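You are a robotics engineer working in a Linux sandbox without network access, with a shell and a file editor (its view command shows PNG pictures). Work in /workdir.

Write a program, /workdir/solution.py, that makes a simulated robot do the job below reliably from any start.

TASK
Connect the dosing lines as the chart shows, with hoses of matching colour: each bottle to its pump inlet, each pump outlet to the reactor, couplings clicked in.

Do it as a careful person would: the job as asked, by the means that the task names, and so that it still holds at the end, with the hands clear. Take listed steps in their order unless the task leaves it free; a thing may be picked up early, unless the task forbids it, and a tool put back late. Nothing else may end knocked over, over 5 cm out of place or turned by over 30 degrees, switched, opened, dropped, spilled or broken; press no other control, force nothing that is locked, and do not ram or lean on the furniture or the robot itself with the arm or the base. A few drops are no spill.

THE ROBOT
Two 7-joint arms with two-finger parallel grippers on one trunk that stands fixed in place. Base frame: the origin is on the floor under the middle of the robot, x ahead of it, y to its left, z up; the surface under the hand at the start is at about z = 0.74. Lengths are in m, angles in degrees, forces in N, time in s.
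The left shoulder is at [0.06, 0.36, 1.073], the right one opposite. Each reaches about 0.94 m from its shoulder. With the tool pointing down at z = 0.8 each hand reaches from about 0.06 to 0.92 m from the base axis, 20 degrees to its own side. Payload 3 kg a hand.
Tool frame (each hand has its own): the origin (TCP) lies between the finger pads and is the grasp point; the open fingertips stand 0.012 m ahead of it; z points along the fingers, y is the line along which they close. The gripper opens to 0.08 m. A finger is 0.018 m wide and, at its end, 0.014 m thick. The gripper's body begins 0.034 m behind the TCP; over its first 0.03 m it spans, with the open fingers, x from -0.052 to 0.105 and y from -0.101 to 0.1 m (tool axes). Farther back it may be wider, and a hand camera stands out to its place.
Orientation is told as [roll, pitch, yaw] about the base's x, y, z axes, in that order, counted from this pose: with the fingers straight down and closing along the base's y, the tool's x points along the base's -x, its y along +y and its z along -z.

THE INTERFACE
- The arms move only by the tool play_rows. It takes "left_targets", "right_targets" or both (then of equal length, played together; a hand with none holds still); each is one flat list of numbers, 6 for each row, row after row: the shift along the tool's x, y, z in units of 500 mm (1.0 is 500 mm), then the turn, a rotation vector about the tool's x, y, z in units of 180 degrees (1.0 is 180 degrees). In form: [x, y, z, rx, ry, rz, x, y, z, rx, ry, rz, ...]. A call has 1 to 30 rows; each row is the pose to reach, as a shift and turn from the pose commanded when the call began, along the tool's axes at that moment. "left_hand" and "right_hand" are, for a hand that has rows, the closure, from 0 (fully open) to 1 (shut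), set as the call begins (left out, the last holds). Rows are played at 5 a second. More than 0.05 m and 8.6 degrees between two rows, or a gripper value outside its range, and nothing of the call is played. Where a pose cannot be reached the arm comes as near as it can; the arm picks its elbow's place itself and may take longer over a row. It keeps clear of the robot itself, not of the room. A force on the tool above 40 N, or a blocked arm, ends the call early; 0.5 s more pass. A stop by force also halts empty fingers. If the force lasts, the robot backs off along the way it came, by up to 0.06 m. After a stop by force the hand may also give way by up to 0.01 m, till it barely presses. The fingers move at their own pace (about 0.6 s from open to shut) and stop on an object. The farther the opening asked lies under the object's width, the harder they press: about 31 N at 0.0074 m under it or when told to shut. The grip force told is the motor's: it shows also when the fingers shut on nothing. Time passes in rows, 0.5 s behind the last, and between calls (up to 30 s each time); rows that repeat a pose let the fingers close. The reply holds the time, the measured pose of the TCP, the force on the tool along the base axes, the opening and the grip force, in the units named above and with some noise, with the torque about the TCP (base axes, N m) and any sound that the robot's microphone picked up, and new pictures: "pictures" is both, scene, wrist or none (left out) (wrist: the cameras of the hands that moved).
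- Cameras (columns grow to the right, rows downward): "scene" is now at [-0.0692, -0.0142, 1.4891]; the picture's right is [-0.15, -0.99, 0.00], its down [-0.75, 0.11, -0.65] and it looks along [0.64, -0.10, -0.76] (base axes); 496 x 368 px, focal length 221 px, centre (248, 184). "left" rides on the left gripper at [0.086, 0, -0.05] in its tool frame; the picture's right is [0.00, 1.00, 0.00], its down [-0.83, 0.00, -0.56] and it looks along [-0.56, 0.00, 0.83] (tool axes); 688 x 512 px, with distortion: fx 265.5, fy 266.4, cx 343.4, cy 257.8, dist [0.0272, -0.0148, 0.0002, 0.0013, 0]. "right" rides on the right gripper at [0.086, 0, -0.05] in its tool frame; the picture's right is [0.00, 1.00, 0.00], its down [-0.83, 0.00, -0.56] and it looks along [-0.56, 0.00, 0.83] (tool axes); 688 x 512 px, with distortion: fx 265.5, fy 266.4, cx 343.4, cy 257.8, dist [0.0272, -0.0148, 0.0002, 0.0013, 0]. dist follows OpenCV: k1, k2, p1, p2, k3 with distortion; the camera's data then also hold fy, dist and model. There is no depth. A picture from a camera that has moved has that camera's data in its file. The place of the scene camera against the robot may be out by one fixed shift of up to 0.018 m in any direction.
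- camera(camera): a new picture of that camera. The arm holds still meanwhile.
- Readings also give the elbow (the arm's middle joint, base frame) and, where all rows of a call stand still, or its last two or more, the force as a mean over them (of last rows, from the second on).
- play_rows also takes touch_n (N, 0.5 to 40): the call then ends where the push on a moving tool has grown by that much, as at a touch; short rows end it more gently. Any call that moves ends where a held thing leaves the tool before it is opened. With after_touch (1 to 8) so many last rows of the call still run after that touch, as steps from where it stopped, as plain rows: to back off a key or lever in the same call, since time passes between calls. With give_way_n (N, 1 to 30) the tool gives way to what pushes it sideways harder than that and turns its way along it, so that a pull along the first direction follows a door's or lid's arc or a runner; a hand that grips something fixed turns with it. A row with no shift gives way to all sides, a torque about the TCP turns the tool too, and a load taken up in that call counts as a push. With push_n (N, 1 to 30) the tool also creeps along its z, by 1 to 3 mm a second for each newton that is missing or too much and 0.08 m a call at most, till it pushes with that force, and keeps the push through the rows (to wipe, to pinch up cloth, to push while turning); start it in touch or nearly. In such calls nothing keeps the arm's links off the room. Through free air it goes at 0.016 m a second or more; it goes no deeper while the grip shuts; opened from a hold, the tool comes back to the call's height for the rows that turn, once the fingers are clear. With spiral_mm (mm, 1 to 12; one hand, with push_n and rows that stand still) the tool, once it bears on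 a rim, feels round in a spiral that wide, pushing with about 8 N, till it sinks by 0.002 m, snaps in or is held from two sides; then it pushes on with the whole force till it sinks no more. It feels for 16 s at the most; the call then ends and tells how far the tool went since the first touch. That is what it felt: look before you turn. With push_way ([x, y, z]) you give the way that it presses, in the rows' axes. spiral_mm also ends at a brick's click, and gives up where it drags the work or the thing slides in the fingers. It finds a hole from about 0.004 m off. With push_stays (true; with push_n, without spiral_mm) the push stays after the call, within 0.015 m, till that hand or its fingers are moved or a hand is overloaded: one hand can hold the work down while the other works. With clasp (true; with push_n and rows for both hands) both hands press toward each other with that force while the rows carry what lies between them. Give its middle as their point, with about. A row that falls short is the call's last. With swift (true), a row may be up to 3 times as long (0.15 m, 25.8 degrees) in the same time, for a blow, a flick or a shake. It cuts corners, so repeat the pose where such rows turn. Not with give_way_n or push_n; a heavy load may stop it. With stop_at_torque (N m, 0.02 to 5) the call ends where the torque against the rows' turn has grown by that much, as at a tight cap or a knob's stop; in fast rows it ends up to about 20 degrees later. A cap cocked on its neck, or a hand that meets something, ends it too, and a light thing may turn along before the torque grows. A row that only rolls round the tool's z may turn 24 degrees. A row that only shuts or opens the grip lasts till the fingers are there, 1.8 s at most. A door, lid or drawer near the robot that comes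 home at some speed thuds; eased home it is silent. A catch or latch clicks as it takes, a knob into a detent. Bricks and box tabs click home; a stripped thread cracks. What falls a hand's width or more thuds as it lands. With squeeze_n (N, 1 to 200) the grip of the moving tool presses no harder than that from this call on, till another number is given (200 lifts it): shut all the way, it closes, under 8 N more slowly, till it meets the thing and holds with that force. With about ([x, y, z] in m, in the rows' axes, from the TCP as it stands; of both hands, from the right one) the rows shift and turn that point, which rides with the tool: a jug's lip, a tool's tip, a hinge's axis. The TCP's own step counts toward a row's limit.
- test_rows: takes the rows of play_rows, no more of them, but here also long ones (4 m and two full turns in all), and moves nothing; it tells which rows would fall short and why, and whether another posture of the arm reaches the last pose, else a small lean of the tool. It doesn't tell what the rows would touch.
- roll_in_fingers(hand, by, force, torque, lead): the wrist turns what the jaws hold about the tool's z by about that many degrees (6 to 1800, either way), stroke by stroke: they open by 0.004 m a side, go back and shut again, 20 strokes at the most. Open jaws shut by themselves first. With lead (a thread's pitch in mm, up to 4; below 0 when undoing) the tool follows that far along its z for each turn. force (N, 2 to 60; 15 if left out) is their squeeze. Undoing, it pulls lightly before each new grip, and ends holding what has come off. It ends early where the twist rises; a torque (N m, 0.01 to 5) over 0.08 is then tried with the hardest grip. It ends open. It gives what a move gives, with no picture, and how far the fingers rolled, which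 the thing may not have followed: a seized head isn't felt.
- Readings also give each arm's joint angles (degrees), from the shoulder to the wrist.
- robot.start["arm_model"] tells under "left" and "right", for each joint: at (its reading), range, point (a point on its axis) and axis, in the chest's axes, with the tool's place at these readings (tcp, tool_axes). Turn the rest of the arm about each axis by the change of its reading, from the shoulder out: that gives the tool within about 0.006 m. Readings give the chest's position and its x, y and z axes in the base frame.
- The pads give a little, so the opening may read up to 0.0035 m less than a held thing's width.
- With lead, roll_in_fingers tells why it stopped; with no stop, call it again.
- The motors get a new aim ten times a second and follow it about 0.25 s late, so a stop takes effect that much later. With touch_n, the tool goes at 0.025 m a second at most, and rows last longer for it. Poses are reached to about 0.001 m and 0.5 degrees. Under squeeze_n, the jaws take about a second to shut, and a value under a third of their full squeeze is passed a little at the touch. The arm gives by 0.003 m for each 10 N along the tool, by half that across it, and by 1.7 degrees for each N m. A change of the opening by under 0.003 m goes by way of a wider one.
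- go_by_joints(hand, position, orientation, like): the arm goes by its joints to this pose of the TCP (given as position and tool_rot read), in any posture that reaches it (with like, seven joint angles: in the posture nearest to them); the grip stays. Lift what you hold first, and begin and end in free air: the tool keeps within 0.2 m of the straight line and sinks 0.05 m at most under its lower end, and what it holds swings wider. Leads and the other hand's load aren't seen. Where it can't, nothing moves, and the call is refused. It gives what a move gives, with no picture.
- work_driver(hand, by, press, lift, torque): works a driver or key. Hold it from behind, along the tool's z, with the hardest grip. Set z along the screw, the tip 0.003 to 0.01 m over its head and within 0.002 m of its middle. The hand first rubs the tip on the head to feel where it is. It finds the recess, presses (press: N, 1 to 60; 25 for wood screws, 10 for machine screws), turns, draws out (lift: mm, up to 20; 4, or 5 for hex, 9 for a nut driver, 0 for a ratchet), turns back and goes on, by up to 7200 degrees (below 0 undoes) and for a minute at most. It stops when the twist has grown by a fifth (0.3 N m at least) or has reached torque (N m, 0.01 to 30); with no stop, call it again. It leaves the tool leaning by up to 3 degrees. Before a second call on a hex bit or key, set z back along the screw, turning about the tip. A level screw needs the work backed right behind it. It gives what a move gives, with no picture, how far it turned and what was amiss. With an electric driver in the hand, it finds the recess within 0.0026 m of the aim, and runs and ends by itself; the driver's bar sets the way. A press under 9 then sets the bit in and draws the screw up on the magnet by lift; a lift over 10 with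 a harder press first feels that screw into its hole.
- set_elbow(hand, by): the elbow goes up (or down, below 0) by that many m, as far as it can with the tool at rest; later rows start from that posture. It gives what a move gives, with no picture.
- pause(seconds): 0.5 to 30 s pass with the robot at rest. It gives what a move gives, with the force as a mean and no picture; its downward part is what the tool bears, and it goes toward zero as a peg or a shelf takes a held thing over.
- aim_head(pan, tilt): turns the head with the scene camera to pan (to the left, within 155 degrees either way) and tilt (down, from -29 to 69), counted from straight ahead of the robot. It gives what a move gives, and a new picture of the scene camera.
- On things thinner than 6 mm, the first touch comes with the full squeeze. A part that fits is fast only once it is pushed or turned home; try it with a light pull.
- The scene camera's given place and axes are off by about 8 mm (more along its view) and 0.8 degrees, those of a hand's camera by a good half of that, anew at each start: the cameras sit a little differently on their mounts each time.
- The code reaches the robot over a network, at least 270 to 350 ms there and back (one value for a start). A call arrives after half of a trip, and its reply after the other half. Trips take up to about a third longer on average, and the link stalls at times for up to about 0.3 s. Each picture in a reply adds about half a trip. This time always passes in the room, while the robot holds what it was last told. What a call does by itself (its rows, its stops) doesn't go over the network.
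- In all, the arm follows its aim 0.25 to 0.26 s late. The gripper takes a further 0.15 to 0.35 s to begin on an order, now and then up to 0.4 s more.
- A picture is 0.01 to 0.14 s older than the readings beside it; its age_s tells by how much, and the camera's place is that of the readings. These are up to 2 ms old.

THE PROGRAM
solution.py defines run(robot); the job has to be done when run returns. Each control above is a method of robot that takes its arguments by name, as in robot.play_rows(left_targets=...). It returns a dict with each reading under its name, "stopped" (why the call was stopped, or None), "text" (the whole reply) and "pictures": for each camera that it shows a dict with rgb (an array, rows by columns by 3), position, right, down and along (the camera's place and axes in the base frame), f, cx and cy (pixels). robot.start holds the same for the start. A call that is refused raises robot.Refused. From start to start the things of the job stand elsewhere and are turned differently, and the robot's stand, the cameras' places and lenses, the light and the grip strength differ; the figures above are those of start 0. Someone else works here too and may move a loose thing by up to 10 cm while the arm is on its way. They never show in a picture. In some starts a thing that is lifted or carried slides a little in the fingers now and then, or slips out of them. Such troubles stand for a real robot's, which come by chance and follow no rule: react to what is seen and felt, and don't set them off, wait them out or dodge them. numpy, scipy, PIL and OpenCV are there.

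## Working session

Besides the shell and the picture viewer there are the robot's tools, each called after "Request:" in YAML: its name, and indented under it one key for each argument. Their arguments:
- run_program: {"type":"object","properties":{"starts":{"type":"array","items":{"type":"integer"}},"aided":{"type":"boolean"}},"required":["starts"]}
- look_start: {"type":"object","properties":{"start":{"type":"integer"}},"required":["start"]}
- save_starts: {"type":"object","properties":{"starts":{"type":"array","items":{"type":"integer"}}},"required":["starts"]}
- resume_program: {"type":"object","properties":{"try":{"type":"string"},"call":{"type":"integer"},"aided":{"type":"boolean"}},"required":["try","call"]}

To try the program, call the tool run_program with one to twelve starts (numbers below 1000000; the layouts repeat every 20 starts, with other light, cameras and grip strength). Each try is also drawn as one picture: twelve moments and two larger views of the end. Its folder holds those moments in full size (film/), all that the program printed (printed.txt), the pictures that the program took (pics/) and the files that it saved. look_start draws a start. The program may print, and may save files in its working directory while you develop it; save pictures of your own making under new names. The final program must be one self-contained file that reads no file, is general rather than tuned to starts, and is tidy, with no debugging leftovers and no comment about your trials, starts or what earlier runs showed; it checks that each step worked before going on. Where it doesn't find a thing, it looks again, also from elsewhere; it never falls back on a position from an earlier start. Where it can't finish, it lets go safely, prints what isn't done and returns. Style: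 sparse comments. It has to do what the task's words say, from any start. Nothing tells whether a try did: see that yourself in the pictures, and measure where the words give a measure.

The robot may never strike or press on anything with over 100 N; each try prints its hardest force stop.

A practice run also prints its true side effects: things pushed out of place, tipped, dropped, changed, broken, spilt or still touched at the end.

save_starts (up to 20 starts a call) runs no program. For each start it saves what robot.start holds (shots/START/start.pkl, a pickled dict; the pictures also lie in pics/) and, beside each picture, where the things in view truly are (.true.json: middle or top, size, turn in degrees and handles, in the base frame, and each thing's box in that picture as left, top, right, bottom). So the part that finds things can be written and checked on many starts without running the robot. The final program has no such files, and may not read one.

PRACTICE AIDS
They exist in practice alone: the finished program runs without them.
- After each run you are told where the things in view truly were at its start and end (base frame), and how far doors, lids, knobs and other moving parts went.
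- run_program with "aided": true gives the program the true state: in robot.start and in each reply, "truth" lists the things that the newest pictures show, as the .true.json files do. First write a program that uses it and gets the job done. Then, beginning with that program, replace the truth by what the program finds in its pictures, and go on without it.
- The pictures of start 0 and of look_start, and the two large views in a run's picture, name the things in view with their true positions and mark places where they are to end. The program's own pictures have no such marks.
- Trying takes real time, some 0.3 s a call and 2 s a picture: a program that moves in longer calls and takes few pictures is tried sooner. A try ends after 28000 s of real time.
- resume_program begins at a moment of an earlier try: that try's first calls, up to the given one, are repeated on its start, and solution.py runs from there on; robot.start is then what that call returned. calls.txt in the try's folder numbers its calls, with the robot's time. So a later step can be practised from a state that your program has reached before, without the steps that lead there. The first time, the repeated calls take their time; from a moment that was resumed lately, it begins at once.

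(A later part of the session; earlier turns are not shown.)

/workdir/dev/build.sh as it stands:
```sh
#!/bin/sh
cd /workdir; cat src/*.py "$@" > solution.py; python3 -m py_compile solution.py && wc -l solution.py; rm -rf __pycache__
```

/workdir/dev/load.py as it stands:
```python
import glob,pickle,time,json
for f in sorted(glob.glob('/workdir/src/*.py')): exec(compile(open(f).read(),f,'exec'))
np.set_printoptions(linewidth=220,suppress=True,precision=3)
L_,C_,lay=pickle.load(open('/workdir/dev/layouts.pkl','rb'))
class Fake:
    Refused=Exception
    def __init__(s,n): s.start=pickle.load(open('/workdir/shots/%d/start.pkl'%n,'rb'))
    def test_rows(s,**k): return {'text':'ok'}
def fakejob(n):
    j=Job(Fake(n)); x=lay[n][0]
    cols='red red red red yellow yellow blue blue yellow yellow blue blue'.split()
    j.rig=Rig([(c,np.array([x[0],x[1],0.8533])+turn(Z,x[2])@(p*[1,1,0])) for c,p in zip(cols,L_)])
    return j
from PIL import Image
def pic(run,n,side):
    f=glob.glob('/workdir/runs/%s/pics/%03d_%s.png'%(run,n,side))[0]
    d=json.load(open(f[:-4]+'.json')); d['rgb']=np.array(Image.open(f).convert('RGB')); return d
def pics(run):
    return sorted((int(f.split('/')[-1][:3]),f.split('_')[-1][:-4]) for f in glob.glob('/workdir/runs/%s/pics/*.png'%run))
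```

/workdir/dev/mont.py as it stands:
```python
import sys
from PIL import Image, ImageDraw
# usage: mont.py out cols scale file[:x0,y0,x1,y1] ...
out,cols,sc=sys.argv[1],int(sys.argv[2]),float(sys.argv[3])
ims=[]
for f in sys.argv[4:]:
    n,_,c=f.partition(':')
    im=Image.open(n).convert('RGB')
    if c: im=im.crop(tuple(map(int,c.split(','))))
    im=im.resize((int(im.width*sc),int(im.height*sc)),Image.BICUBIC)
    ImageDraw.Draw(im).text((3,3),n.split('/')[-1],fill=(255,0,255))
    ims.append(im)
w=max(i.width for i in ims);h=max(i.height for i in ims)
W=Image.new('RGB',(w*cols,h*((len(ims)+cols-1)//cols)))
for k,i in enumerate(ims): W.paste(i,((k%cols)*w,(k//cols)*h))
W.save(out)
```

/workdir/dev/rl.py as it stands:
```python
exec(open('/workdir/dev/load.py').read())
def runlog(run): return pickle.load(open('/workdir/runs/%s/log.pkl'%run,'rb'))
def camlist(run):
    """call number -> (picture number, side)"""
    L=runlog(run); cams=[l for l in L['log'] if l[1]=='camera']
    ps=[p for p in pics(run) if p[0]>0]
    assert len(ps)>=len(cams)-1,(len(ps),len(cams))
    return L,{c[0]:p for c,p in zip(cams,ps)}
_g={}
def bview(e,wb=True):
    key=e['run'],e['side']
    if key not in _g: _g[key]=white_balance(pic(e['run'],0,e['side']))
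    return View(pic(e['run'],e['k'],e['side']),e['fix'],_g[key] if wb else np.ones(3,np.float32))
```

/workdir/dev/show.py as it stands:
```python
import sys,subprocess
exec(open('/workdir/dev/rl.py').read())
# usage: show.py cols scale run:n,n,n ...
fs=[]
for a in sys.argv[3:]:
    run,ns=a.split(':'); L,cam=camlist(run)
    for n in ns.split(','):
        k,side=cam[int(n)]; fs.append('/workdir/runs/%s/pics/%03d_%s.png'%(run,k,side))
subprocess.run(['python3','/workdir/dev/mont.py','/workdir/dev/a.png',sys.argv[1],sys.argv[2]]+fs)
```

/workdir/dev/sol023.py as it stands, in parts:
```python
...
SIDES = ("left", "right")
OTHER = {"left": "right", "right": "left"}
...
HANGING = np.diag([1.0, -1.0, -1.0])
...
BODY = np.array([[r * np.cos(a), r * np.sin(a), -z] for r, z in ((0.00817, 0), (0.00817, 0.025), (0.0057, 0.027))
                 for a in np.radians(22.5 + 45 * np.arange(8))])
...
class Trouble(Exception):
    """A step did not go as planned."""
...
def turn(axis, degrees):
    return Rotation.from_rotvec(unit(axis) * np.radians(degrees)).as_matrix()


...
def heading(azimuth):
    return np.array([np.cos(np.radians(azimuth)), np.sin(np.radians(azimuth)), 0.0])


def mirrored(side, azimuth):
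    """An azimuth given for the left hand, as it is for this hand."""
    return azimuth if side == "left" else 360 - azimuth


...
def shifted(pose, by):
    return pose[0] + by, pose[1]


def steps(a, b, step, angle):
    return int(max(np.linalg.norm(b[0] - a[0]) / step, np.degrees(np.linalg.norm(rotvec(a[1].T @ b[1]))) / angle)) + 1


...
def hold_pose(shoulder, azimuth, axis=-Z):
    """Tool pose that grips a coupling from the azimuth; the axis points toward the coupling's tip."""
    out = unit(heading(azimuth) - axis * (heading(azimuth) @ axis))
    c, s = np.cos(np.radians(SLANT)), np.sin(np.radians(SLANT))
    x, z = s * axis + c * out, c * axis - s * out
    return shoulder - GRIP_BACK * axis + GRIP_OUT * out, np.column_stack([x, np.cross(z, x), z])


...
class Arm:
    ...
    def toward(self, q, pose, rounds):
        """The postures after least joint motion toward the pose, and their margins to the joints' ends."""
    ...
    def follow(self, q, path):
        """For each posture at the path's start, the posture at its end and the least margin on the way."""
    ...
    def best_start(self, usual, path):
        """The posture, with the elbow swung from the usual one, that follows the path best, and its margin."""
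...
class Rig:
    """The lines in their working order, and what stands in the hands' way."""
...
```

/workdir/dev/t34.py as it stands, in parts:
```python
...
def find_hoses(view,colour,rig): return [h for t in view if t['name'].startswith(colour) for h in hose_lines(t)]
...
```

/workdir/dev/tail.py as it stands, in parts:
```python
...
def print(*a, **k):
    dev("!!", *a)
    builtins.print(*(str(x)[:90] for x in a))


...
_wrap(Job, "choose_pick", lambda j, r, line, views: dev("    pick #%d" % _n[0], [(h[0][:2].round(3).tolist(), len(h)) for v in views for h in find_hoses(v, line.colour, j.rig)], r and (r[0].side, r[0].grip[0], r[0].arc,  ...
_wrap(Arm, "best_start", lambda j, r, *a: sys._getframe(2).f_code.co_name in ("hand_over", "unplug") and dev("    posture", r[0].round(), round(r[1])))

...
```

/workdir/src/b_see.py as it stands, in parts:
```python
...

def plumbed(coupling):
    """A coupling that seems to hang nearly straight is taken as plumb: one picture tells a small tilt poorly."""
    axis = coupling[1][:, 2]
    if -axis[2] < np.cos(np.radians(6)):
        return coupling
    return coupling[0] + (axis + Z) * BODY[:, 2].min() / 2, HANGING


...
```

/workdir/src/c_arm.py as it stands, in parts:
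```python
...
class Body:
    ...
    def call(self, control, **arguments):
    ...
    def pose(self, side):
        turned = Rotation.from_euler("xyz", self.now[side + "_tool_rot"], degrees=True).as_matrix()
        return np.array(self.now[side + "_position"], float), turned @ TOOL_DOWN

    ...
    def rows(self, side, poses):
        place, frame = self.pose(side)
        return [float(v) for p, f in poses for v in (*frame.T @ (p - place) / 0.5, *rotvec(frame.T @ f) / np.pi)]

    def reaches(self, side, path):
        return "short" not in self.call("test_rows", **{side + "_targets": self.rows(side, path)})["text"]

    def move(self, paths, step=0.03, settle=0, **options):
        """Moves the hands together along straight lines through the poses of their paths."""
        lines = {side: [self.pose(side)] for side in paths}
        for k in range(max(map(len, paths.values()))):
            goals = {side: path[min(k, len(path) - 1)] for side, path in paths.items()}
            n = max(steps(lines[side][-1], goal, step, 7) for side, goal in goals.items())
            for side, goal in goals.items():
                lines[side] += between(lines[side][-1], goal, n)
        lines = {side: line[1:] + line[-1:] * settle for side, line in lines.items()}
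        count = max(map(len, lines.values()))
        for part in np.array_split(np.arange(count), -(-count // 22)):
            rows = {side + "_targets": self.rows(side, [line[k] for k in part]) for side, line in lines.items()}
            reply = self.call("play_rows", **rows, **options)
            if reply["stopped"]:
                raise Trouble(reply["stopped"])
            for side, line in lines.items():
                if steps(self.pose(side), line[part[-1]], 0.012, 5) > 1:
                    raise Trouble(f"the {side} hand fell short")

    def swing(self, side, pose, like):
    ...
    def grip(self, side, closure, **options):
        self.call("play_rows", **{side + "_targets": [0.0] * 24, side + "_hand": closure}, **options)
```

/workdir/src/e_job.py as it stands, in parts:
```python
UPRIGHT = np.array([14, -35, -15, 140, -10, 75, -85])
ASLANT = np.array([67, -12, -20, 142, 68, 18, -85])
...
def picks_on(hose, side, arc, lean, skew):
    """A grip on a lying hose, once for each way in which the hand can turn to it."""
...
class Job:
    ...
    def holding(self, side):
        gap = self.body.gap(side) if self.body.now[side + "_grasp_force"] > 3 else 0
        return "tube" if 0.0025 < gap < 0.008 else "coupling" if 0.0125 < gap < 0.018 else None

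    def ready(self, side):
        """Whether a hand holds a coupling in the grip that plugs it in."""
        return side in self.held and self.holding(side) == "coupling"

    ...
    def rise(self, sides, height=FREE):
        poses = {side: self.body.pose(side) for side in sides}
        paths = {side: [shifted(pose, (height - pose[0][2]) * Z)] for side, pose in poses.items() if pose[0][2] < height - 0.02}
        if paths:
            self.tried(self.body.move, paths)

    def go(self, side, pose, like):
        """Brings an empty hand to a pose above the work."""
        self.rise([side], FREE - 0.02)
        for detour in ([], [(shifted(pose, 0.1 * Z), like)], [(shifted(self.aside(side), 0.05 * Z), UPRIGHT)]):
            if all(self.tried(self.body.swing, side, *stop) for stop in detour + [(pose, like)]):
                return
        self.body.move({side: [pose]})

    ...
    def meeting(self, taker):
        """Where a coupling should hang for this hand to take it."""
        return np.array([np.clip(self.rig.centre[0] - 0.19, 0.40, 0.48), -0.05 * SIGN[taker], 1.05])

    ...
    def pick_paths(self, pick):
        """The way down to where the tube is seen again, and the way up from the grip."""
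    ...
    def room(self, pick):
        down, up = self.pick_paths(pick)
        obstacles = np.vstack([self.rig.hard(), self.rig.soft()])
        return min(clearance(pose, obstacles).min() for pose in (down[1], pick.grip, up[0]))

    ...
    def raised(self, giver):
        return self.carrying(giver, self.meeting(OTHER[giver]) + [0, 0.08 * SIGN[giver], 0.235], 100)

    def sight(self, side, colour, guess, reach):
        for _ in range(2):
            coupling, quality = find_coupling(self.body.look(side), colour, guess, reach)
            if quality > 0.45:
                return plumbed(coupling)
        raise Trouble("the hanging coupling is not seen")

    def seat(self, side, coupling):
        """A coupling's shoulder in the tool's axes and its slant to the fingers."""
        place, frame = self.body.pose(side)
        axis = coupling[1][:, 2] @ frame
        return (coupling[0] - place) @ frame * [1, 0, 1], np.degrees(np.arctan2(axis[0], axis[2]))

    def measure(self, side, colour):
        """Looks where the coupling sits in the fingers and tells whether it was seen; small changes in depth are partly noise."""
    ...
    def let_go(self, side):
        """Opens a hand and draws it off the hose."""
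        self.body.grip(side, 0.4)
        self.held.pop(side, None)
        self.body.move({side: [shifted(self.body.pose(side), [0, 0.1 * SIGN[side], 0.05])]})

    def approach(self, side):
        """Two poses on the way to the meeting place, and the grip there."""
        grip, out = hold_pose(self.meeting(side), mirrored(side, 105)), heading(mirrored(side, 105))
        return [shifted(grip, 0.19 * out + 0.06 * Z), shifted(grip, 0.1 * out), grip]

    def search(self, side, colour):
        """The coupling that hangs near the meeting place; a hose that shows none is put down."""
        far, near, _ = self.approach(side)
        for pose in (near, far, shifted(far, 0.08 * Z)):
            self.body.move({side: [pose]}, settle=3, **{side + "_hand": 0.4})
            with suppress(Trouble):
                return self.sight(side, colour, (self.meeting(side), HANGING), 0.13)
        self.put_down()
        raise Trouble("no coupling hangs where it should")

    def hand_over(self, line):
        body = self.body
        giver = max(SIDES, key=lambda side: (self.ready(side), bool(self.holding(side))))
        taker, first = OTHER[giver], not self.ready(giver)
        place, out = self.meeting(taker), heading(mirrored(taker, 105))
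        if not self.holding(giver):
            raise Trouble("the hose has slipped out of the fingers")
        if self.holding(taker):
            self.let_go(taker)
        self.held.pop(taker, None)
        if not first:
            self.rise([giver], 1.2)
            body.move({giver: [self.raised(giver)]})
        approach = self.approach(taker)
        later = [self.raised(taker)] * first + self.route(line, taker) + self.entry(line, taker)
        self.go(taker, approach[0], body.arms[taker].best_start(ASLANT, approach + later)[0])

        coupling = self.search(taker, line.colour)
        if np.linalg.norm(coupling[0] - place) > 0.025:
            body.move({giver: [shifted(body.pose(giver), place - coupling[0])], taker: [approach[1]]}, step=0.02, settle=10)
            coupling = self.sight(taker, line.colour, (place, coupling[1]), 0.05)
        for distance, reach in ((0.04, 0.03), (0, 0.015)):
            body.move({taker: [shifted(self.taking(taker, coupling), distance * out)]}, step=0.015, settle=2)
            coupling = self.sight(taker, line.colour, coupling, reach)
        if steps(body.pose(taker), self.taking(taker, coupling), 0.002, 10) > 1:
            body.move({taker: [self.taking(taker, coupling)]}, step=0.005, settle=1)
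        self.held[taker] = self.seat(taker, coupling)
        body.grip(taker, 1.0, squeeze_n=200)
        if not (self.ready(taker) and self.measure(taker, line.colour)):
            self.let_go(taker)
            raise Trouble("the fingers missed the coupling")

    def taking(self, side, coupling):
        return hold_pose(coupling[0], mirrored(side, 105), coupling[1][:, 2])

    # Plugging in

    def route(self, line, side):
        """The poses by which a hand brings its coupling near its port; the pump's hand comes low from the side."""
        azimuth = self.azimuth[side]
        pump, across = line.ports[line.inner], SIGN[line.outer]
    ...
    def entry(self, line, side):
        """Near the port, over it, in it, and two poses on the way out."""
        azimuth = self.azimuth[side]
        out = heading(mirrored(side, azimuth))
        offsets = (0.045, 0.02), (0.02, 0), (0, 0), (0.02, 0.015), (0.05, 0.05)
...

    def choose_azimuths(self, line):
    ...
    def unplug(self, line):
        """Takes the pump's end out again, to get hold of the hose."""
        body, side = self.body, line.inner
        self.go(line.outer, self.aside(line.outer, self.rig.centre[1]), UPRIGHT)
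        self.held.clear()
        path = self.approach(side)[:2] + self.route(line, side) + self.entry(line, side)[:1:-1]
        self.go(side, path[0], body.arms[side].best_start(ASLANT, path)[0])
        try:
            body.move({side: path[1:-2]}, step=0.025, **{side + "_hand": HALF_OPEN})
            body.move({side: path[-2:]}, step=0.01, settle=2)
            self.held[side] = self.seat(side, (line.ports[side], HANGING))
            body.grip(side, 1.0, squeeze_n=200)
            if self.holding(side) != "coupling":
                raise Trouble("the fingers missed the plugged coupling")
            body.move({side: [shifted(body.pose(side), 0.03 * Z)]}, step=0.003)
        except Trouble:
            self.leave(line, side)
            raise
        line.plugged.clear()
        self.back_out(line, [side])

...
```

View /workdir/dev/a.png

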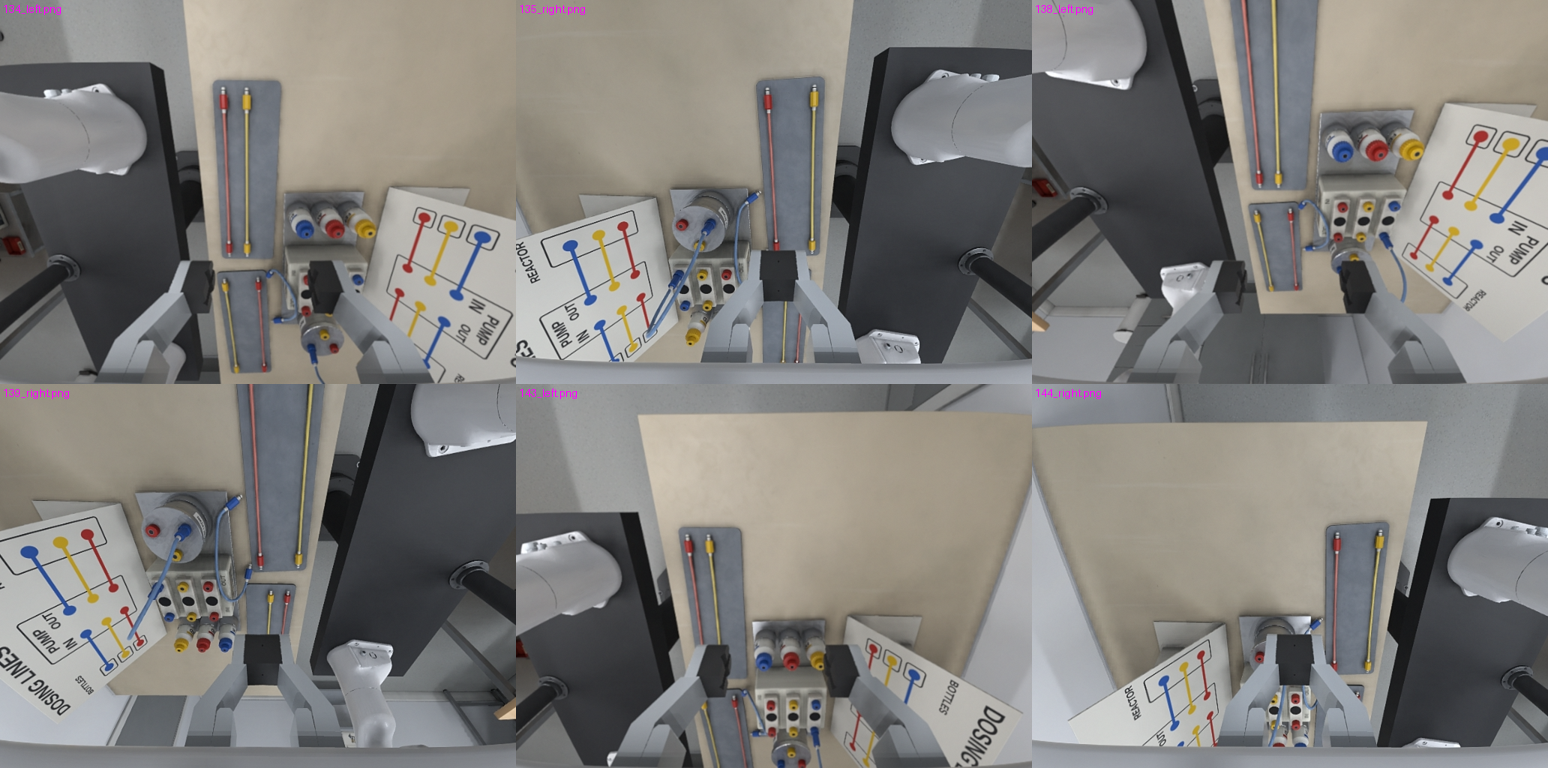

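```bash
cd /workdir && sed -n '284,346p' runs/025_start3/dev.txt | cut -c1-200; echo; grep -n -B12 -A8 "left hand fell short" runs/025_start10/dev.txt | cut -c1-200
```

```text
FAULT after_inner left
  #298 558.0 plug/_drop l [0.597 0.199 0.922] q[  58   24  -54  126   78   63 -131] F[-1  0  0] g0.0323 thud  
  #299 560.1 plug/_drop l [0.597 0.199 0.922] q[  58   24  -54  126   78   63 -131] F[0 0 0] g0.0001   
  #300 562.1 work/leave l [0.597 0.199 0.922] q[  58   24  -54  126   78   63 -131] F[0 0 0] g0.0320   
  #301 563.3 leave l [0.594 0.229 0.929] q[  56   22  -56  127   74   64 -132] F[0 0 0] g0.0320   
  #302 565.8 leave l [0.587 0.312 1.138] q[  53  -15  -63  133   73   66 -131] F[-1 -1 -1] g0.0320   
!! the left hand has lost its coupling
  #303 568.8 go~ l [0.45  0.408 1.15 ] q[ 14 -32 -18 136 -10  74 -88] F[0 0 0] g0.0320   
    posture [ 45. -56. -16. 166.  26.  37. -60.] 7
  #304 572.5 go~ r [ 0.349 -0.141  1.134] q[ 45 -56 -17 166  26  37 -60] F[ 0 -1  0] g0.0324   
  #305 576.7 work/unplug r [0.409 0.094 0.999] q[  98    3  -44  134   83   21 -103] F[ 1 -1 -1] g0.0324   
  #306 580.1 work/unplug r [0.487 0.037 0.927] q[100  35 -48 114 143 -12 -96] F[-1  1  0] g0.0324   
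  #307 583.0 work/unplug r [0.535 0.05  0.876] q[ 88  45 -40 105 141  -9 -93] F[0 0 1] g0.0324   
  #308 585.0 work/unplug r [0.535 0.05  0.876] q[ 88  45 -40 105 141  -9 -93] F[0 0 0] g0.0154   
  #309 588.0 work/unplug r [0.535 0.05  0.906] q[ 86  40 -37 105 138 -13 -94] F[-1  0  0] g0.0151 pop  
  #310 591.9 back_out r [0.4   0.096 1.026] q[105  -2 -50 136  73  20 -96] F[ 0 -1  0] g0.0151   
  #311 593.9 rise r [0.403 0.093 1.2  ] q[ 87 -19 -34 130  26  31 -53] F[1 1 0] g0.0151   
  #312 596.5 work/hand_over r [ 0.398 -0.137  1.307] q[ 63 -50 -28 136   8  57 -45] F[0 1 0] g0.0151   
    posture [ 39. -54. -10. 166.  34.  40. -66.] 8
  #313 598.6 go~ l [0.349 0.141 1.135] q[ 39 -54 -10 166  34  40 -66] F[-1  0 -1] g0.0320   
  #314 600.8 hand_over/search l [0.372 0.054 1.074] q[ 58 -32 -13 161  50  18 -74] F[ 0 -1  1] g0.0480   
    sight #315 [ 0.3797 -0.071   1.0516] tilt 32.3 err [ 1.4 -5.8 -1.3] true tilt 34 q 0.88
  #316 605.3 work/hand_over l [0.372 0.055 1.074] q[ 58 -32 -14 161  50  18 -75] F[0 0 1] g0.0480 r [ 0.418 -0.115  1.307] q[ 66 -45 -30 133   9  54 -46] F[-1  0  0] g0.0151   
    sight #317 [ 0.3949 -0.0532  1.0476] tilt 32.9 err [ 1.6 -6.  -1.4] true tilt 34 q 0.90
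  #318 608.8 work/hand_over l [0.374 0.002 1.065] q[  74  -24  -28  153  139   24 -179] F[ 0  0 -1] g0.0480   
    sight #319 [ 0.3955 -0.0487  1.0475] tilt 32.9 err [ 1.2 -2.5 -0.5] true tilt 34 q 0.97
  #320 611.2 work/hand_over l [ 0.385 -0.033  1.065] q[  75  -17  -27  147  141   27 -177] F[1 0 0] g0.0480   
    sight #321 [ 0.3967 -0.047   1.0451] tilt 31.0 err [ 1.3 -1.  -0.7] true tilt 33 q 0.90
  #322 613.1 work/hand_over l [ 0.386 -0.031  1.064] q[  75  -17  -26  146  142   23 -177] F[0 1 0] g0.0480   
  #323 615.3 work/hand_over l [ 0.386 -0.031  1.064] q[  75  -17  -26  146  142   23 -177] F[0 0 0] g0.0152   
    held #324 left s 0.0258 out 0.0077 slant 43.2 err [ 0.7 -0.5 -0.9] true tilt 33 q [0.73] seen 0.0075 42.7
  #325 620.7 work/carry l [0.424 0.26  1.053] q[ 33 -38 -32 160  32  46 -97] F[0 0 1] g0.0152 r [0.422 0.092 0.932] q[ 164  -37 -105  138   50  -17  -87] F[-1  0 -1] g0.0151   
    held #326 left s 0.0255 out 0.0075 slant 42.4 err [-0.3 -0.4 -1.2] true tilt 3 q [0.7] seen 0.0076 42.0
    held #327 right s 0.0239 out 0.0083 slant 43.4 err [ 0.3 -0.1 -1.9] true tilt 2 q [0.81] seen 0.0082 43.1
  #328 623.9 work/carry l [0.463 0.251 1.043] q[  40  -29  -36  154   37   45 -102] F[ 0  1 -1] g0.0152 r [0.435 0.082 0.931] q[ 164  -49 -100  134   61  -33  -98] F[0 0 0] g0.0151   
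  #329 626.7 back_out l [0.402 0.26  1.077] q[ 29 -45 -28 162  28  50 -91] F[ 0 -1  0] g0.0152 r [0.404 0.094 1.023] q[ 159  -50  -89  114  123  -33 -173] F[0 0 0] g0.0151   
  #330 628.9 work/let_go r [0.404 0.094 1.023] q[ 160  -50  -89  114  123  -33 -173] F[ 0 -1  0] g0.0483   
  #331 630.5 work/let_go r [ 0.404 -0.005  1.072] q[ 135  -40  -81  118  158  -33 -207] F[0 0 0] g0.0483   
!! the left hand fell short
  #332 632.4 rise l [0.402 0.259 1.2  ] q[ 27 -49 -22 148  25  65 -78] F[ 0 -2 -1] g0.0152   
  #333 634.4 work/hand_over l [0.399 0.138 1.312] q[ 33 -42 -10 132  30  66 -62] F[ 1  0 -2] g0.0152   
    posture [ 47. -56. -18. 166.  23.  37. -58.] 6
  #334 635.5 rise r [ 0.403 -0.006  1.081] q[ 134  -38  -80  118  160  -33 -209] F[1 0 0] g0.0481   
!! the right hand fell short
  #335 640.0 go~ r [ 0.348 -0.139  1.135] q[ 47 -56 -18 166  23  36 -58] F[ 2 10  7] g0.0478   
  #336 642.2 hand_over/search r [ 0.372 -0.056  1.074] q[ 68 -35 -24 162  36  14 -65] F[0 0 0] g0.0480   
    sight #337 [ 0.3898 -0.0835  1.046 ] tilt 20.1 err [ 1.4  0.5 -1.3] true tilt 21 q 0.78
  #338 646.1 work/hand_over l [0.41  0.273 1.316] q[ 29 -46 -23 130  24  78 -72] F[0 0 0] g0.0001 r [ 0.371 -0.056  1.075] q[ 67 -35 -24 162  36  15 -65] F[0 0 0] g0.0480 thud, thud stopped in row 9 (
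!! stopped in row 9 (left hand): the held thing left the tool; the commanded pose is now the measured one
  #339 648.0 go~ l [0.38  0.308 1.13 ] q[ 17 -40   0 147 -14  78 -69] F[0 0 1] g0.0001   
  #340 649.2 rise r [ 0.37  -0.054  1.109] q[ 62 -38 -19 160  32  21 -60] F[0 1 0] g0.0480   
  #341 651.6 go~ r [ 0.38  -0.293  1.13 ] q[ 17 -40   2 146 -13  79 -68] F[0 0 0] g0.0480   
    pick #343 [([0.343, 0.15], 71), ([0.172, -0.131], 71), ([0.34, 0.159], 76), ([0.175, -0.141], 76)] ('right', array([ 0.2347, -0.0781,  0.757 ]), 0.06, 0, 0, -23, array([ 35., -35.,   3., 145.,   2
  #344 654.6 go~ r [ 0.347 -0.139  1.117] q[ 34 -35   3 145   2  70 -36] F[0 0 0] g0.0480   
  #345 657.8 pick/lift r [ 0.236 -0.076  0.877] q[ 42 -13  18 168  10  25 -20] F[0 0 0] g0.0280   
  #347 661.2 pick/lift r [ 0.228 -0.072  0.771] q[ 50  14   3 164 -24   2  13] F[-1  0  0] g0.0280   
  #348 667.2 pick/lift r [ 0.23  -0.072  0.752] q[ 55  19  -2 163 -25  -2  14] F[0 1 0] g0.0280  TOUCH 
  #349 668.2 pick/lift r [ 0.23  -0.073  0.753] q[ 55  19  -2 163 -25  -2  14] F[0 0 0] g0.0280   
  #350 671.5 pick/lift r [ 0.23  -0.073  0.753] q[ 55  19  -2 163 -25  -1  14] F[0 0 1] g0.0000   
  #351 673.5 pick/lift r [ 0.23  -0.073  0.753] q[ 55  19  -2 163 -25  -1  14] F[ 0  0 -1] g0.0320   
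!! the fingers missed the hose
  #352 674.5 go~ l [0.38  0.308 1.13 ] q[ 17 -41   0 147 -14  78 -69] F[-1  0  1] g0.0001   
  #353 677.8 rise r [ 0.232 -0.072  1.11 ] q[ 39 -42  17 150  12  72 -16] F[ 1  0 -1] g0.0320   

69-  #70 144.0 work/hand_over r [0.405 0.008 1.073] q[ 113  -43  -66  145  108   10 -131] F[1 0 0] g0.0483   
70-    sight #71 [0.4124 0.0619 1.0563] tilt 33.5 err [1.6 2.8 0.3] true tilt 32 q 0.99
71-  #72 146.7 work/hand_over r [0.414 0.042 1.073] q[ 120  -37  -71  140  111   12 -132] F[ 0  1 -1] g0.0483   
72-    sight #73 [0.4115 0.0624 1.052 ] tilt 33.1 err [0.8 2.4 0.1] true tilt 32 q 0.96
73-  #74 148.7 work/hand_over r [0.414 0.044 1.069] q[ 121  -37  -71  140  109   12 -129] F[-1  0 -1] g0.0483   
74-  #75 150.9 work/hand_over r [0.414 0.044 1.069] q[ 121  -37  -71  140  109   12 -129] F[ 0 -1  0] g0.0147   
75-    held #76 right s 0.0243 out 0.0077 slant 43.5 err [ 0.8  2.5 -0. ] true tilt 32 q [0.59] seen 0.0078 43.3
76-  #77 155.8 work/carry l [0.423 0.13  1.054] q[ 57 -33 -31 159  38  28 -85] F[-1  0 -1] g0.0156 r [ 0.423 -0.037  0.932] q[ 133  -44  -86  148   78  -17 -125] F[-1  0 -1] g0.0147   
77-    held #78 left s 0.0254 out 0.0094 slant 42.2 err [-0.1 -0.2 -2.2] true tilt 1 q [0.66] seen 0.0094 41.8
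78-    held #79 right s 0.0242 out 0.0078 slant 43.0 err [ 0.5  1.9 -1.7] true tilt 1 q [0.65] seen 0.0080 42.7
79-  #80 159.6 work/carry l [0.476 0.09  1.008] q[  74  -14  -47  146   55   31 -104] F[0 2 1] g0.0156 r [ 0.542 -0.089  0.925] q[ 164  -25 -123  144   45  -33  -47] F[0 0 0] g0.0146   
80-  #81 160.7 back_out l [0.476 0.091 1.007] q[  74  -13  -47  146   55   32 -104] F[1 0 0] g0.0156 r [ 0.544 -0.09   0.924] q[ 164  -25 -123  143   46  -33  -48] F[0 0 0] g0.0146   
81:!! the left hand fell short
82-  #82 162.9 work/let_go r [ 0.545 -0.09   0.924] q[ 164  -25 -123  143   46  -33  -48] F[0 0 0] g0.0478   
83-  #83 164.6 work/let_go r [ 0.545 -0.19   0.975] q[112 -14 -86 155  30 -20 -39] F[0 0 0] g0.0477   
84-!! the right hand fell short
85-  #84 166.9 rise l [0.475 0.092 1.199] q[ 58 -28 -30 134  28  49 -72] F[ 0  0 -1] g0.0156   
86-  #85 168.8 work/hand_over l [0.399 0.138 1.31 ] q[ 50 -45 -20 134  19  61 -54] F[ 0 -1  0] g0.0156   
87-    posture [ 43. -55. -15. 166.  28.  38. -62.] 7
88-  #86 171.2 rise r [ 0.544 -0.191  1.11 ] q[ 20 -20   3 151  28   7 -30] F[ 0  0 -1] g0.0474   
89-  #87 173.3 go~ r [ 0.349 -0.14   1.135] q[ 43 -55 -14 166  28  38 -62] F[-1  0  1] g0.0474   
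```

```bash
cd /workdir && cat > dev/t48.py <<'EOF'
exec(open('/workdir/dev/rl.py').read())
cases=[('025_start3',108,1),('025_start5',107,1),('025_start5',429,5)]
for run,n,i in cases:
    L,cam=camlist(run); j=fakejob(int(run.split('start')[1])%20); j.rig=Rig(L['ports'])
    st=[l for l in L['log'] if l[0]==n][0]
    for l,p in zip(j.rig.lines,st[4]['plugged']): l.plugged=p
    line=j.rig.lines[i]; print(run,n,line,j.rig.centre,[(t['name'],t['centre'],t.get('tilt')) for l in L['log'] if l[0] in(n+4,n+5) for t in l[3]['truth'] if t['name']==line.colour+' coupling' and t['centre'][2]<0.8][:2])
    for m in (n,n+1,n+4,n+5,n+8,n+9):
        v=bview(dict(run=run,k=cam[m][0],side=cam[m][1],fix=L['fix'][cam[m][1]]))
        for h in find_hoses(v,line.colour,j.rig):
            print('  ',m,len(h),h[[0,3,7,11]][:,:2].round(3).tolist())
            r=[(round(j.room(p),3),)+tuple(p[:4])+(round(p.twist),) for way in product(SIDES,(0.06,0.045,0.03,-0.02),(0,15,-15,30,-30),(0,45,-45)) for p in picks_on(h,*way)]
            print('      ',sorted(r)[::-1][:6])
EOF
python3 dev/t48.py | cut -c1-330;  python3 dev/show.py 3 0.75 025_start5:107,111,112,429,433,434
```

```text
025_start3 108 blue line on the left of the pump [0.544 0.008 0.851] [('blue coupling', [0.408, -0.016, 0.752], 60), ('blue coupling', [0.433, -0.189, 0.75], 70)]
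   113 24 [[0.407, -0.02], [0.41, -0.007], [0.414, 0.007], [0.418, 0.032]]
       [(np.float64(0.01), 'right', -0.02, 30, -45, -64), (np.float64(0.01), 'left', -0.02, 30, -45, 126), (np.float64(0.01), 'left', -0.02, 30, -45, -234), (np.float64(0.003), 'right', 0.03, 30, -45, -75), (np.float64(0.003), 'left', 0.03, 30, -45, 115), (np.float64(0.003), 'left', 0.03, 30, -45, -245)]
025_start5 107 blue line on the right of the pump [ 0.539 -0.03   0.852] [('blue coupling', [0.406, -0.063, 0.752], 103), ('blue coupling', [0.426, -0.126, 0.758], 32)]
   107 28 [[0.405, -0.072], [0.406, -0.061], [0.407, -0.043], [0.409, -0.021]]
       [(np.float64(0.006), 'right', 0.045, 30, -45, -75), (np.float64(0.006), 'left', 0.045, 30, -45, 115), (np.float64(0.006), 'left', 0.045, 30, -45, -245), (np.float64(0.004), 'right', -0.02, 30, -45, -53), (np.float64(0.004), 'left', -0.02, 30, -45, 137), (np.float64(0.004), 'left', -0.02, 30, -45, -223)]
   111 28 [[0.406, -0.07], [0.406, -0.057], [0.408, -0.04], [0.409, -0.017]]
       [(np.float64(0.006), 'right', 0.045, 30, -45, -75), (np.float64(0.006), 'right', -0.02, 30, -45, -53), (np.float64(0.006), 'left', 0.045, 30, -45, 115), (np.float64(0.006), 'left', 0.045, 30, -45, -245), (np.float64(0.006), 'left', -0.02, 30, -45, 137), (np.float64(0.006), 'left', -0.02, 30, -45, -223)]
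   112 21 [[0.406, -0.061], [0.407, -0.048], [0.409, -0.026], [0.411, -0.007]]
       [(np.float64(0.005), 'right', -0.02, 30, -45, -54), (np.float64(0.005), 'left', -0.02, 30, -45, 136), (np.float64(0.005), 'left', -0.02, 30, -45, -224), (np.float64(-0.007), 'right', -0.02, 15, -45, -54), (np.float64(-0.007), 'left', -0.02, 15, -45, 136), (np.float64(-0.007), 'left', -0.02, 15, -45, -224)]
025_start5 429 red line on the right of the pump [ 0.539 -0.03   0.852] [('red coupling', [0.416, 0.155, 0.763], 40), ('red coupling', [0.407, 0.037, 0.755], 74)]
   433 29 [[0.407, 0.041], [0.408, 0.029], [0.411, 0.012], [0.414, -0.011]]
       [(np.float64(0.002), 'right', 0.03, 30, 45, 229), (np.float64(0.002), 'right', 0.03, 30, 45, -131), (np.float64(0.002), 'left', 0.03, 30, 45, 59), (np.float64(-0.001), 'right', 0.045, 30, 45, 235), (np.float64(-0.001), 'right', 0.045, 30, 45, -125), (np.float64(-0.001), 'left', 0.045, 30, 45, 65)]
   434 15 [[0.407, 0.048], [0.409, 0.034], [0.424, 0.015], [0.439, 0.028]]
       [(np.float64(0.003), 'right', -0.02, 30, 45, 247), (np.float64(0.003), 'right', -0.02, 30, 45, -113), (np.float64(0.003), 'left', -0.02, 30, 45, 77), (np.float64(-0.008), 'right', -0.02, 15, 45, 247), (np.float64(-0.008), 'right', -0.02, 15, 45, -113), (np.float64(-0.008), 'left', -0.02, 15, 45, 77)]
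```

View /workdir/dev/a.png

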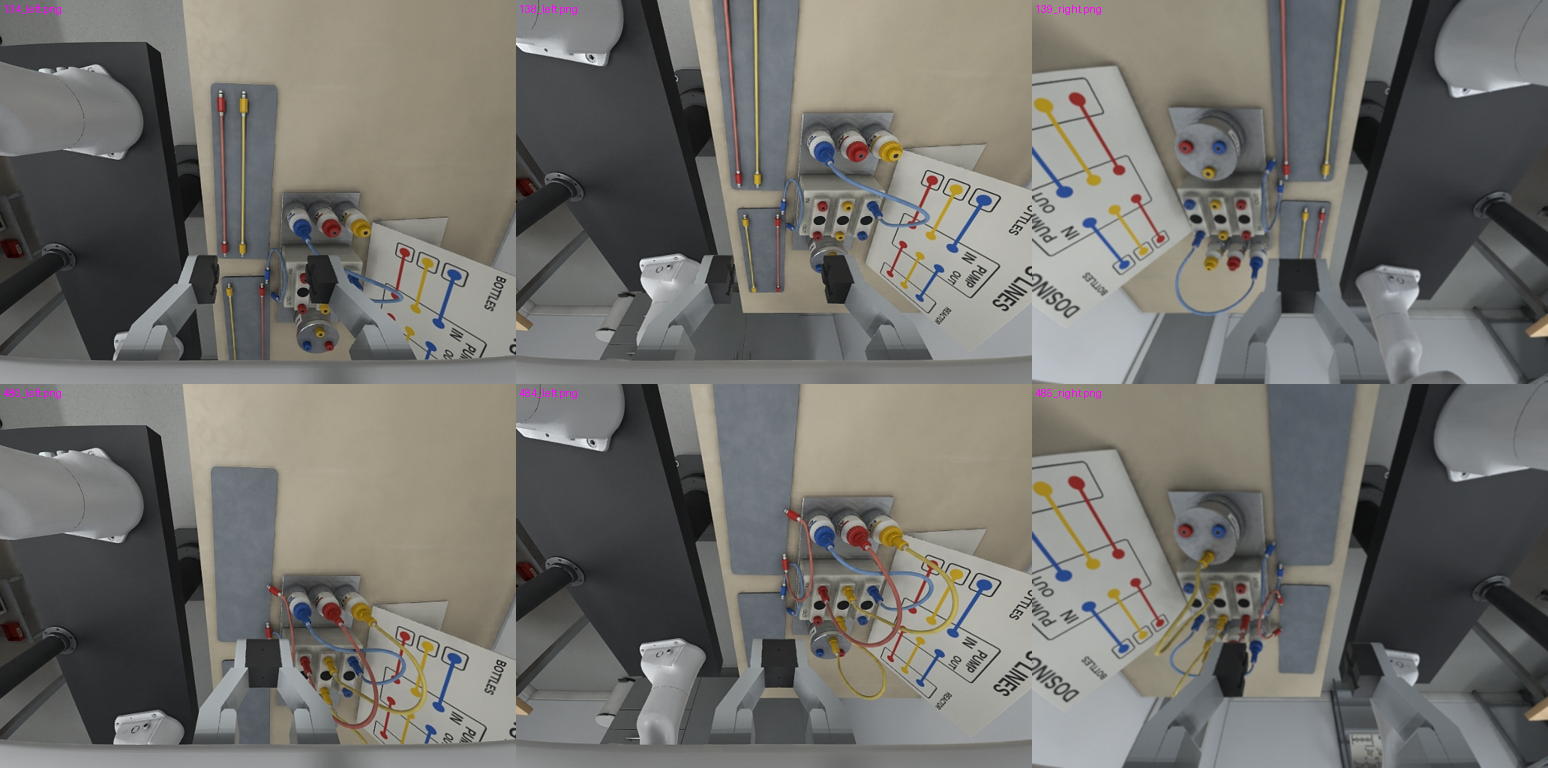

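```bash
cd /workdir && cat > dev/t48.py <<'EOF'
exec(open('/workdir/dev/rl.py').read())
cases=[('025_start3',108,1),('025_start5',107,1),('025_start5',429,5)]
for run,n,i in cases:
    L,cam=camlist(run); j=fakejob(int(run.split('start')[1])%20); j.rig=Rig(L['ports'])
    st=[l for l in L['log'] if l[0]==n][0]
    for l,p in zip(j.rig.lines,st[4]['plugged']): l.plugged=p
    line=j.rig.lines[i]; print(run,n,line)
    for m in (n,n+1,n+4,n+5,n+8,n+9):
        v=bview(dict(run=run,k=cam[m][0],side=cam[m][1],fix=L['fix'][cam[m][1]]))
        for h in find_hoses(v,line.colour,j.rig):
            r=[(j.room(p),p) for way in product(SIDES,(0.03,0.015),(0,15,30),(60,-60,70,-70)) for p in picks_on(h,*way)]
            out=[]
            for room,p in sorted(r,key=lambda r:-r[0]):
                if room>0.012 and abs(p.twist)<180:
                    arm,(down,up)=j.body.arms[p.side],j.pick_paths(p)
                    usual=arm.follow(arm.toward(UPRIGHT[None],up[-1],15)[0],up[:0:-1]+down[:1])[0][0]
                    out.append('%s %.3f %d %d tw%d room %.3f m%d'%(p.side[0],p.arc,p.lean,p.skew,p.twist,room,arm.best_start(usual,down+[p.grip]+up)[1]))
            print('  ',m,len(h),out[:8])
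EOF
python3 dev/t48.py | cut -c1-330
```

```text
025_start3 108 blue line on the left of the pump
   113 24 ['l 0.015 30 -70 tw102 room 0.012 m14', 'r 0.015 30 -70 tw-87 room 0.012 m15']
025_start5 107 blue line on the right of the pump
   107 28 ['l 0.015 30 -70 tw111 room 0.013 m14', 'r 0.015 30 -70 tw-78 room 0.013 m7']
   111 28 ['l 0.015 30 -70 tw110 room 0.012 m14', 'r 0.015 30 -70 tw-79 room 0.012 m8']
   112 21 []
025_start5 429 red line on the right of the pump
   433 29 []
   434 15 []
```

```bash
cd /workdir && cat > dev/t49.py <<'EOF'
exec(open('/workdir/dev/rl.py').read())
for n in (10,3,17):
    j=fakejob(n)
    for line in j.rig.lines[0:6:3]:
        j.choose_azimuths(line)
        for taker in SIDES:
            ap=j.approach(taker); later=j.route(line,taker)+j.entry(line,taker); arm=j.body.arms[taker]
            q0,m0=arm.best_start(ASLANT,ap+later); row=[]
            for a in range(0,360,45):
                axis=turn(heading(mirrored(taker,a)+90),-33)@-Z
                g=hold_pose(j.meeting(taker),mirrored(taker,105),axis); out=heading(mirrored(taker,105))
                path=ap[:2]+[shifted(g,0.04*out),g]+later
                row.append('%d:%4d>%3d'%(a,arm.follow(q0,path)[1][0],arm.best_start(ASLANT,path)[1]))
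            print(n,line.colour,taker,'inner' if taker==line.inner else 'outer',round(m0),*row)
EOF
python3 dev/t49.py; grep -h "sight #" runs/025_start*/dev.txt | awk '{for(i=1;i<=NF;i++) if($i=="tilt"){print int($(i+1)/10)*10; break}}' | sort -n | uniq -c
```

```text
10 blue left outer 8 0:  -2>  7 45:   8>  7 90:   8>  7 135:   8>  7 180:   8>  7 225:   8>  7 270: -22>  7 315: -75>  7
10 blue right inner 8 0: -20>-10 45:   7>  7 90:  -2>  5 135:   2>  6 180:   8>  7 225:   8>  7 270: -22>  7 315: -86> -4
10 yellow left inner 8 0: -70> -7 45:   8>  7 90:  -7>  7 135:   8>  7 180:   8>  7 225:   8>  7 270: -22>  7 315: -75>  7
10 yellow right outer 8 0:  -2>  1 45:   4>  3 90:-110>  7 135:   8>  7 180:   8>  7 225:   8>  7 270: -63>  6 315: -75>  3
3 blue left inner 8 0: -22>-17 45:  -6>  4 90: -11>  3 135:  -2>  5 180:   8>  7 225:   8>  7 270: -23>  7 315: -76> -7
3 blue right outer 8 0:  -2>  5 45:   7>  7 90:   8>  7 135:   8>  7 180: -37>  7 225:-204>  7 270: -23>  7 315: -75>  6
3 yellow left outer 8 0:  -4>  4 45:   6>  6 90:   8>  7 135:   8>  7 180:   8>  7 225:   8>  7 270:   8>  7 315: -53>  5
3 yellow right inner 8 0: -15> -2 45:   6>  6 90:   4>  5 135:   8>  7 180:   8>  7 225:   8>  7 270: -23>  7 315: -75>  7
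17 blue left outer 13 0: -16> 11 45:  13> 13 90:  13> 13 135:  13> 13 180:  13> 13 225:  13> 13 270:  13> 13 315: -20> 13
17 blue right inner 13 0: -16> 11 45:   6>  5 90:  13> 13 135:  13> 13 180:  13> 13 225:  13> 13 270:  13> 13 315: -20> 13
17 yellow left inner 13 0: -56>  7 45:  13> 13 90:  12> 12 135:  13> 13 180:  13> 13 225:  13> 13 270:  13> 13 315: -20> 13
17 yellow right outer 13 0:-127> 11 45:  13> 13 90:  13> 13 135:  13> 13 180:  13> 13 225:  13> 13 270:  13> 13 315:  11> 13
    464 0
      5 10
     15 20
     26 30
      1 40
      4 50
```

```bash
cd /workdir && python3 - <<'EOF'
p='src/e_job.py'; s=open(p).read()
a=s.index('    def hand_over(self, line):'); b=s.index('    def taking(self')
s=s[:a]+'''    def hand_over(self, line):
        giver = max(SIDES, key=lambda side: (self.ready(side), bool(self.holding(side))))
        taker, first = OTHER[giver], not self.ready(giver)
        if not self.holding(giver):
            raise Trouble("the hose has slipped out of the fingers")
        if self.holding(taker):
            self.let_go(taker)
        self.held.pop(taker, None)
        if not first:
            self.rise([giver], 1.2)
            self.body.move({giver: [self.raised(giver)]})
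        self.take(taker, line.colour, [self.raised(taker)] * first + self.route(line, taker) + self.entry(line, taker))

    def take(self, side, colour, later):
        """Grips the hanging coupling in a posture that suits the later path."""
        body, giver = self.body, OTHER[side]
        place, out = self.meeting(side), heading(mirrored(side, 105))
        far, near = self.approach(side)

        def begin(frame):
            path = [far, near, self.taking(side, (place, frame))] + later
            self.go(side, far, body.arms[side].best_start(ASLANT, path)[0])

        begin(HANGING)
        coupling = self.search(side, colour)
        if off_plumb(coupling) > 12:
            body.move({side: [far]})
            begin(coupling[1])
            coupling = self.search(side, colour)
        if np.linalg.norm(coupling[0] - place) > 0.025:
            body.move({giver: [shifted(body.pose(giver), place - coupling[0])], side: [near]}, step=0.02, settle=10)
            coupling = self.sight(side, colour, (place, coupling[1]), 0.05)
        for distance, reach in ((0.04, 0.03), (0, 0.015)):
            body.move({side: [shifted(self.taking(side, coupling), distance * out)]}, step=0.015, settle=2)
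            coupling = self.sight(side, colour, coupling, reach)
        if steps(body.pose(side), self.taking(side, coupling), 0.002, 10) > 1:
            body.move({side: [self.taking(side, coupling)]}, step=0.005, settle=1)
        self.held[side] = self.seat(side, coupling)
        body.grip(side, 1.0, squeeze_n=200)
        if not (self.ready(side) and self.measure(side, colour)):
            self.let_go(side)
            raise Trouble("the fingers missed the coupling")

'''+s[b:]
def rep(a,b):
    global s
    assert s.count(a)==1,(s.count(a),a)
    s=s.replace(a,b)
rep('''        """Two poses on the way to the meeting place, and the grip there."""''','''        """Two poses on the way to the meeting place."""''')
rep('''shifted(grip, 0.1 * out), grip]''','''shifted(grip, 0.1 * out)]''')
rep('''far, near, _ = self.approach(side)''','''far, near = self.approach(side)''')
rep('''self.approach(side)[:2] + self.route''','''self.approach(side) + self.route''')
open(p,'w').write(s)

p='src/b_see.py'; s=open(p).read()
rep('''def plumbed(coupling):
    """A coupling that seems to hang nearly straight is taken as plumb: one picture tells a small tilt poorly."""
    axis = coupling[1][:, 2]
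    if -axis[2] < np.cos(np.radians(6)):
        return coupling
    return coupling[0] + (axis + Z) * BODY[:, 2].min() / 2, HANGING
''','''def off_plumb(coupling):
    return np.degrees(np.arccos(np.clip(-coupling[1][2, 2], -1, 1)))


def plumbed(coupling):
    """A coupling that seems to hang nearly straight is taken as plumb: one picture tells a small tilt poorly."""
    if off_plumb(coupling) > 6:
        return coupling
    return coupling[0] + (coupling[1][:, 2] + Z) * BODY[:, 2].min() / 2, HANGING
''')
open(p,'w').write(s)

p='src/c_arm.py'; s=open(p).read()
rep('''            for side, line in lines.items():
                if steps(self.pose(side), line[part[-1]], 0.012, 5) > 1:
                    raise Trouble(f"the {side} hand fell short")
''','''            if any(steps(self.pose(side), line[part[-1]], 0.012, 5) > 1 for side, line in lines.items()):
                raise Trouble("a move fell short")
''')
rep('''    def reaches(self, side, path):
        return "short" not in self.call("test_rows", **{side + "_targets": self.rows(side, path)})["text"]

''','')
open(p,'w').write(s)
p='dev/tail.py'; s=open(p).read()
rep('in ("hand_over", "unplug")','in ("begin", "unplug")')
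open(p,'w').write(s)
EOF
grep -n "reaches" src/*.py; grep -h -A1 "pick #" runs/025_start*/dev.txt | grep -o "('[a-z]*', array(\[[^]]*\]), [-0-9.]*, [-0-9]*, [-0-9]*" | sed 's/array(.*)//' | sort | uniq -c; grep -n -E "\), -0.02, " runs/025_start*/dev.txt | cut -d: -f1,2
```

```text
      1 ('left', , -0.02, 0, 0
      3 ('left', , 0.045, 0, 0
     37 ('left', , 0.06, 0, 0
      1 ('left', , 0.06, 0, 45
      1 ('left', , 0.08, 0, 0
      1 ('left', , 0.1, -15, 0
      4 ('right', , -0.02, 0, 0
      1 ('right', , 0.03, 0, 0
      1 ('right', , 0.045, 0, 0
      1 ('right', , 0.045, 15, 0
     36 ('right', , 0.06, 0, 0
runs/025_start1/dev.txt:215
runs/025_start15/dev.txt:92
runs/025_start17/dev.txt:104
runs/025_start4/dev.txt:158
runs/025_start7/dev.txt:213
```

```bash
cd /workdir && sh dev/build.sh dev/tail.py dev/x3.py && python3 -m pyflakes solution.py 2>&1 | head
```

```text
1260 solution.py
python3.13: No module named pyflakes
```

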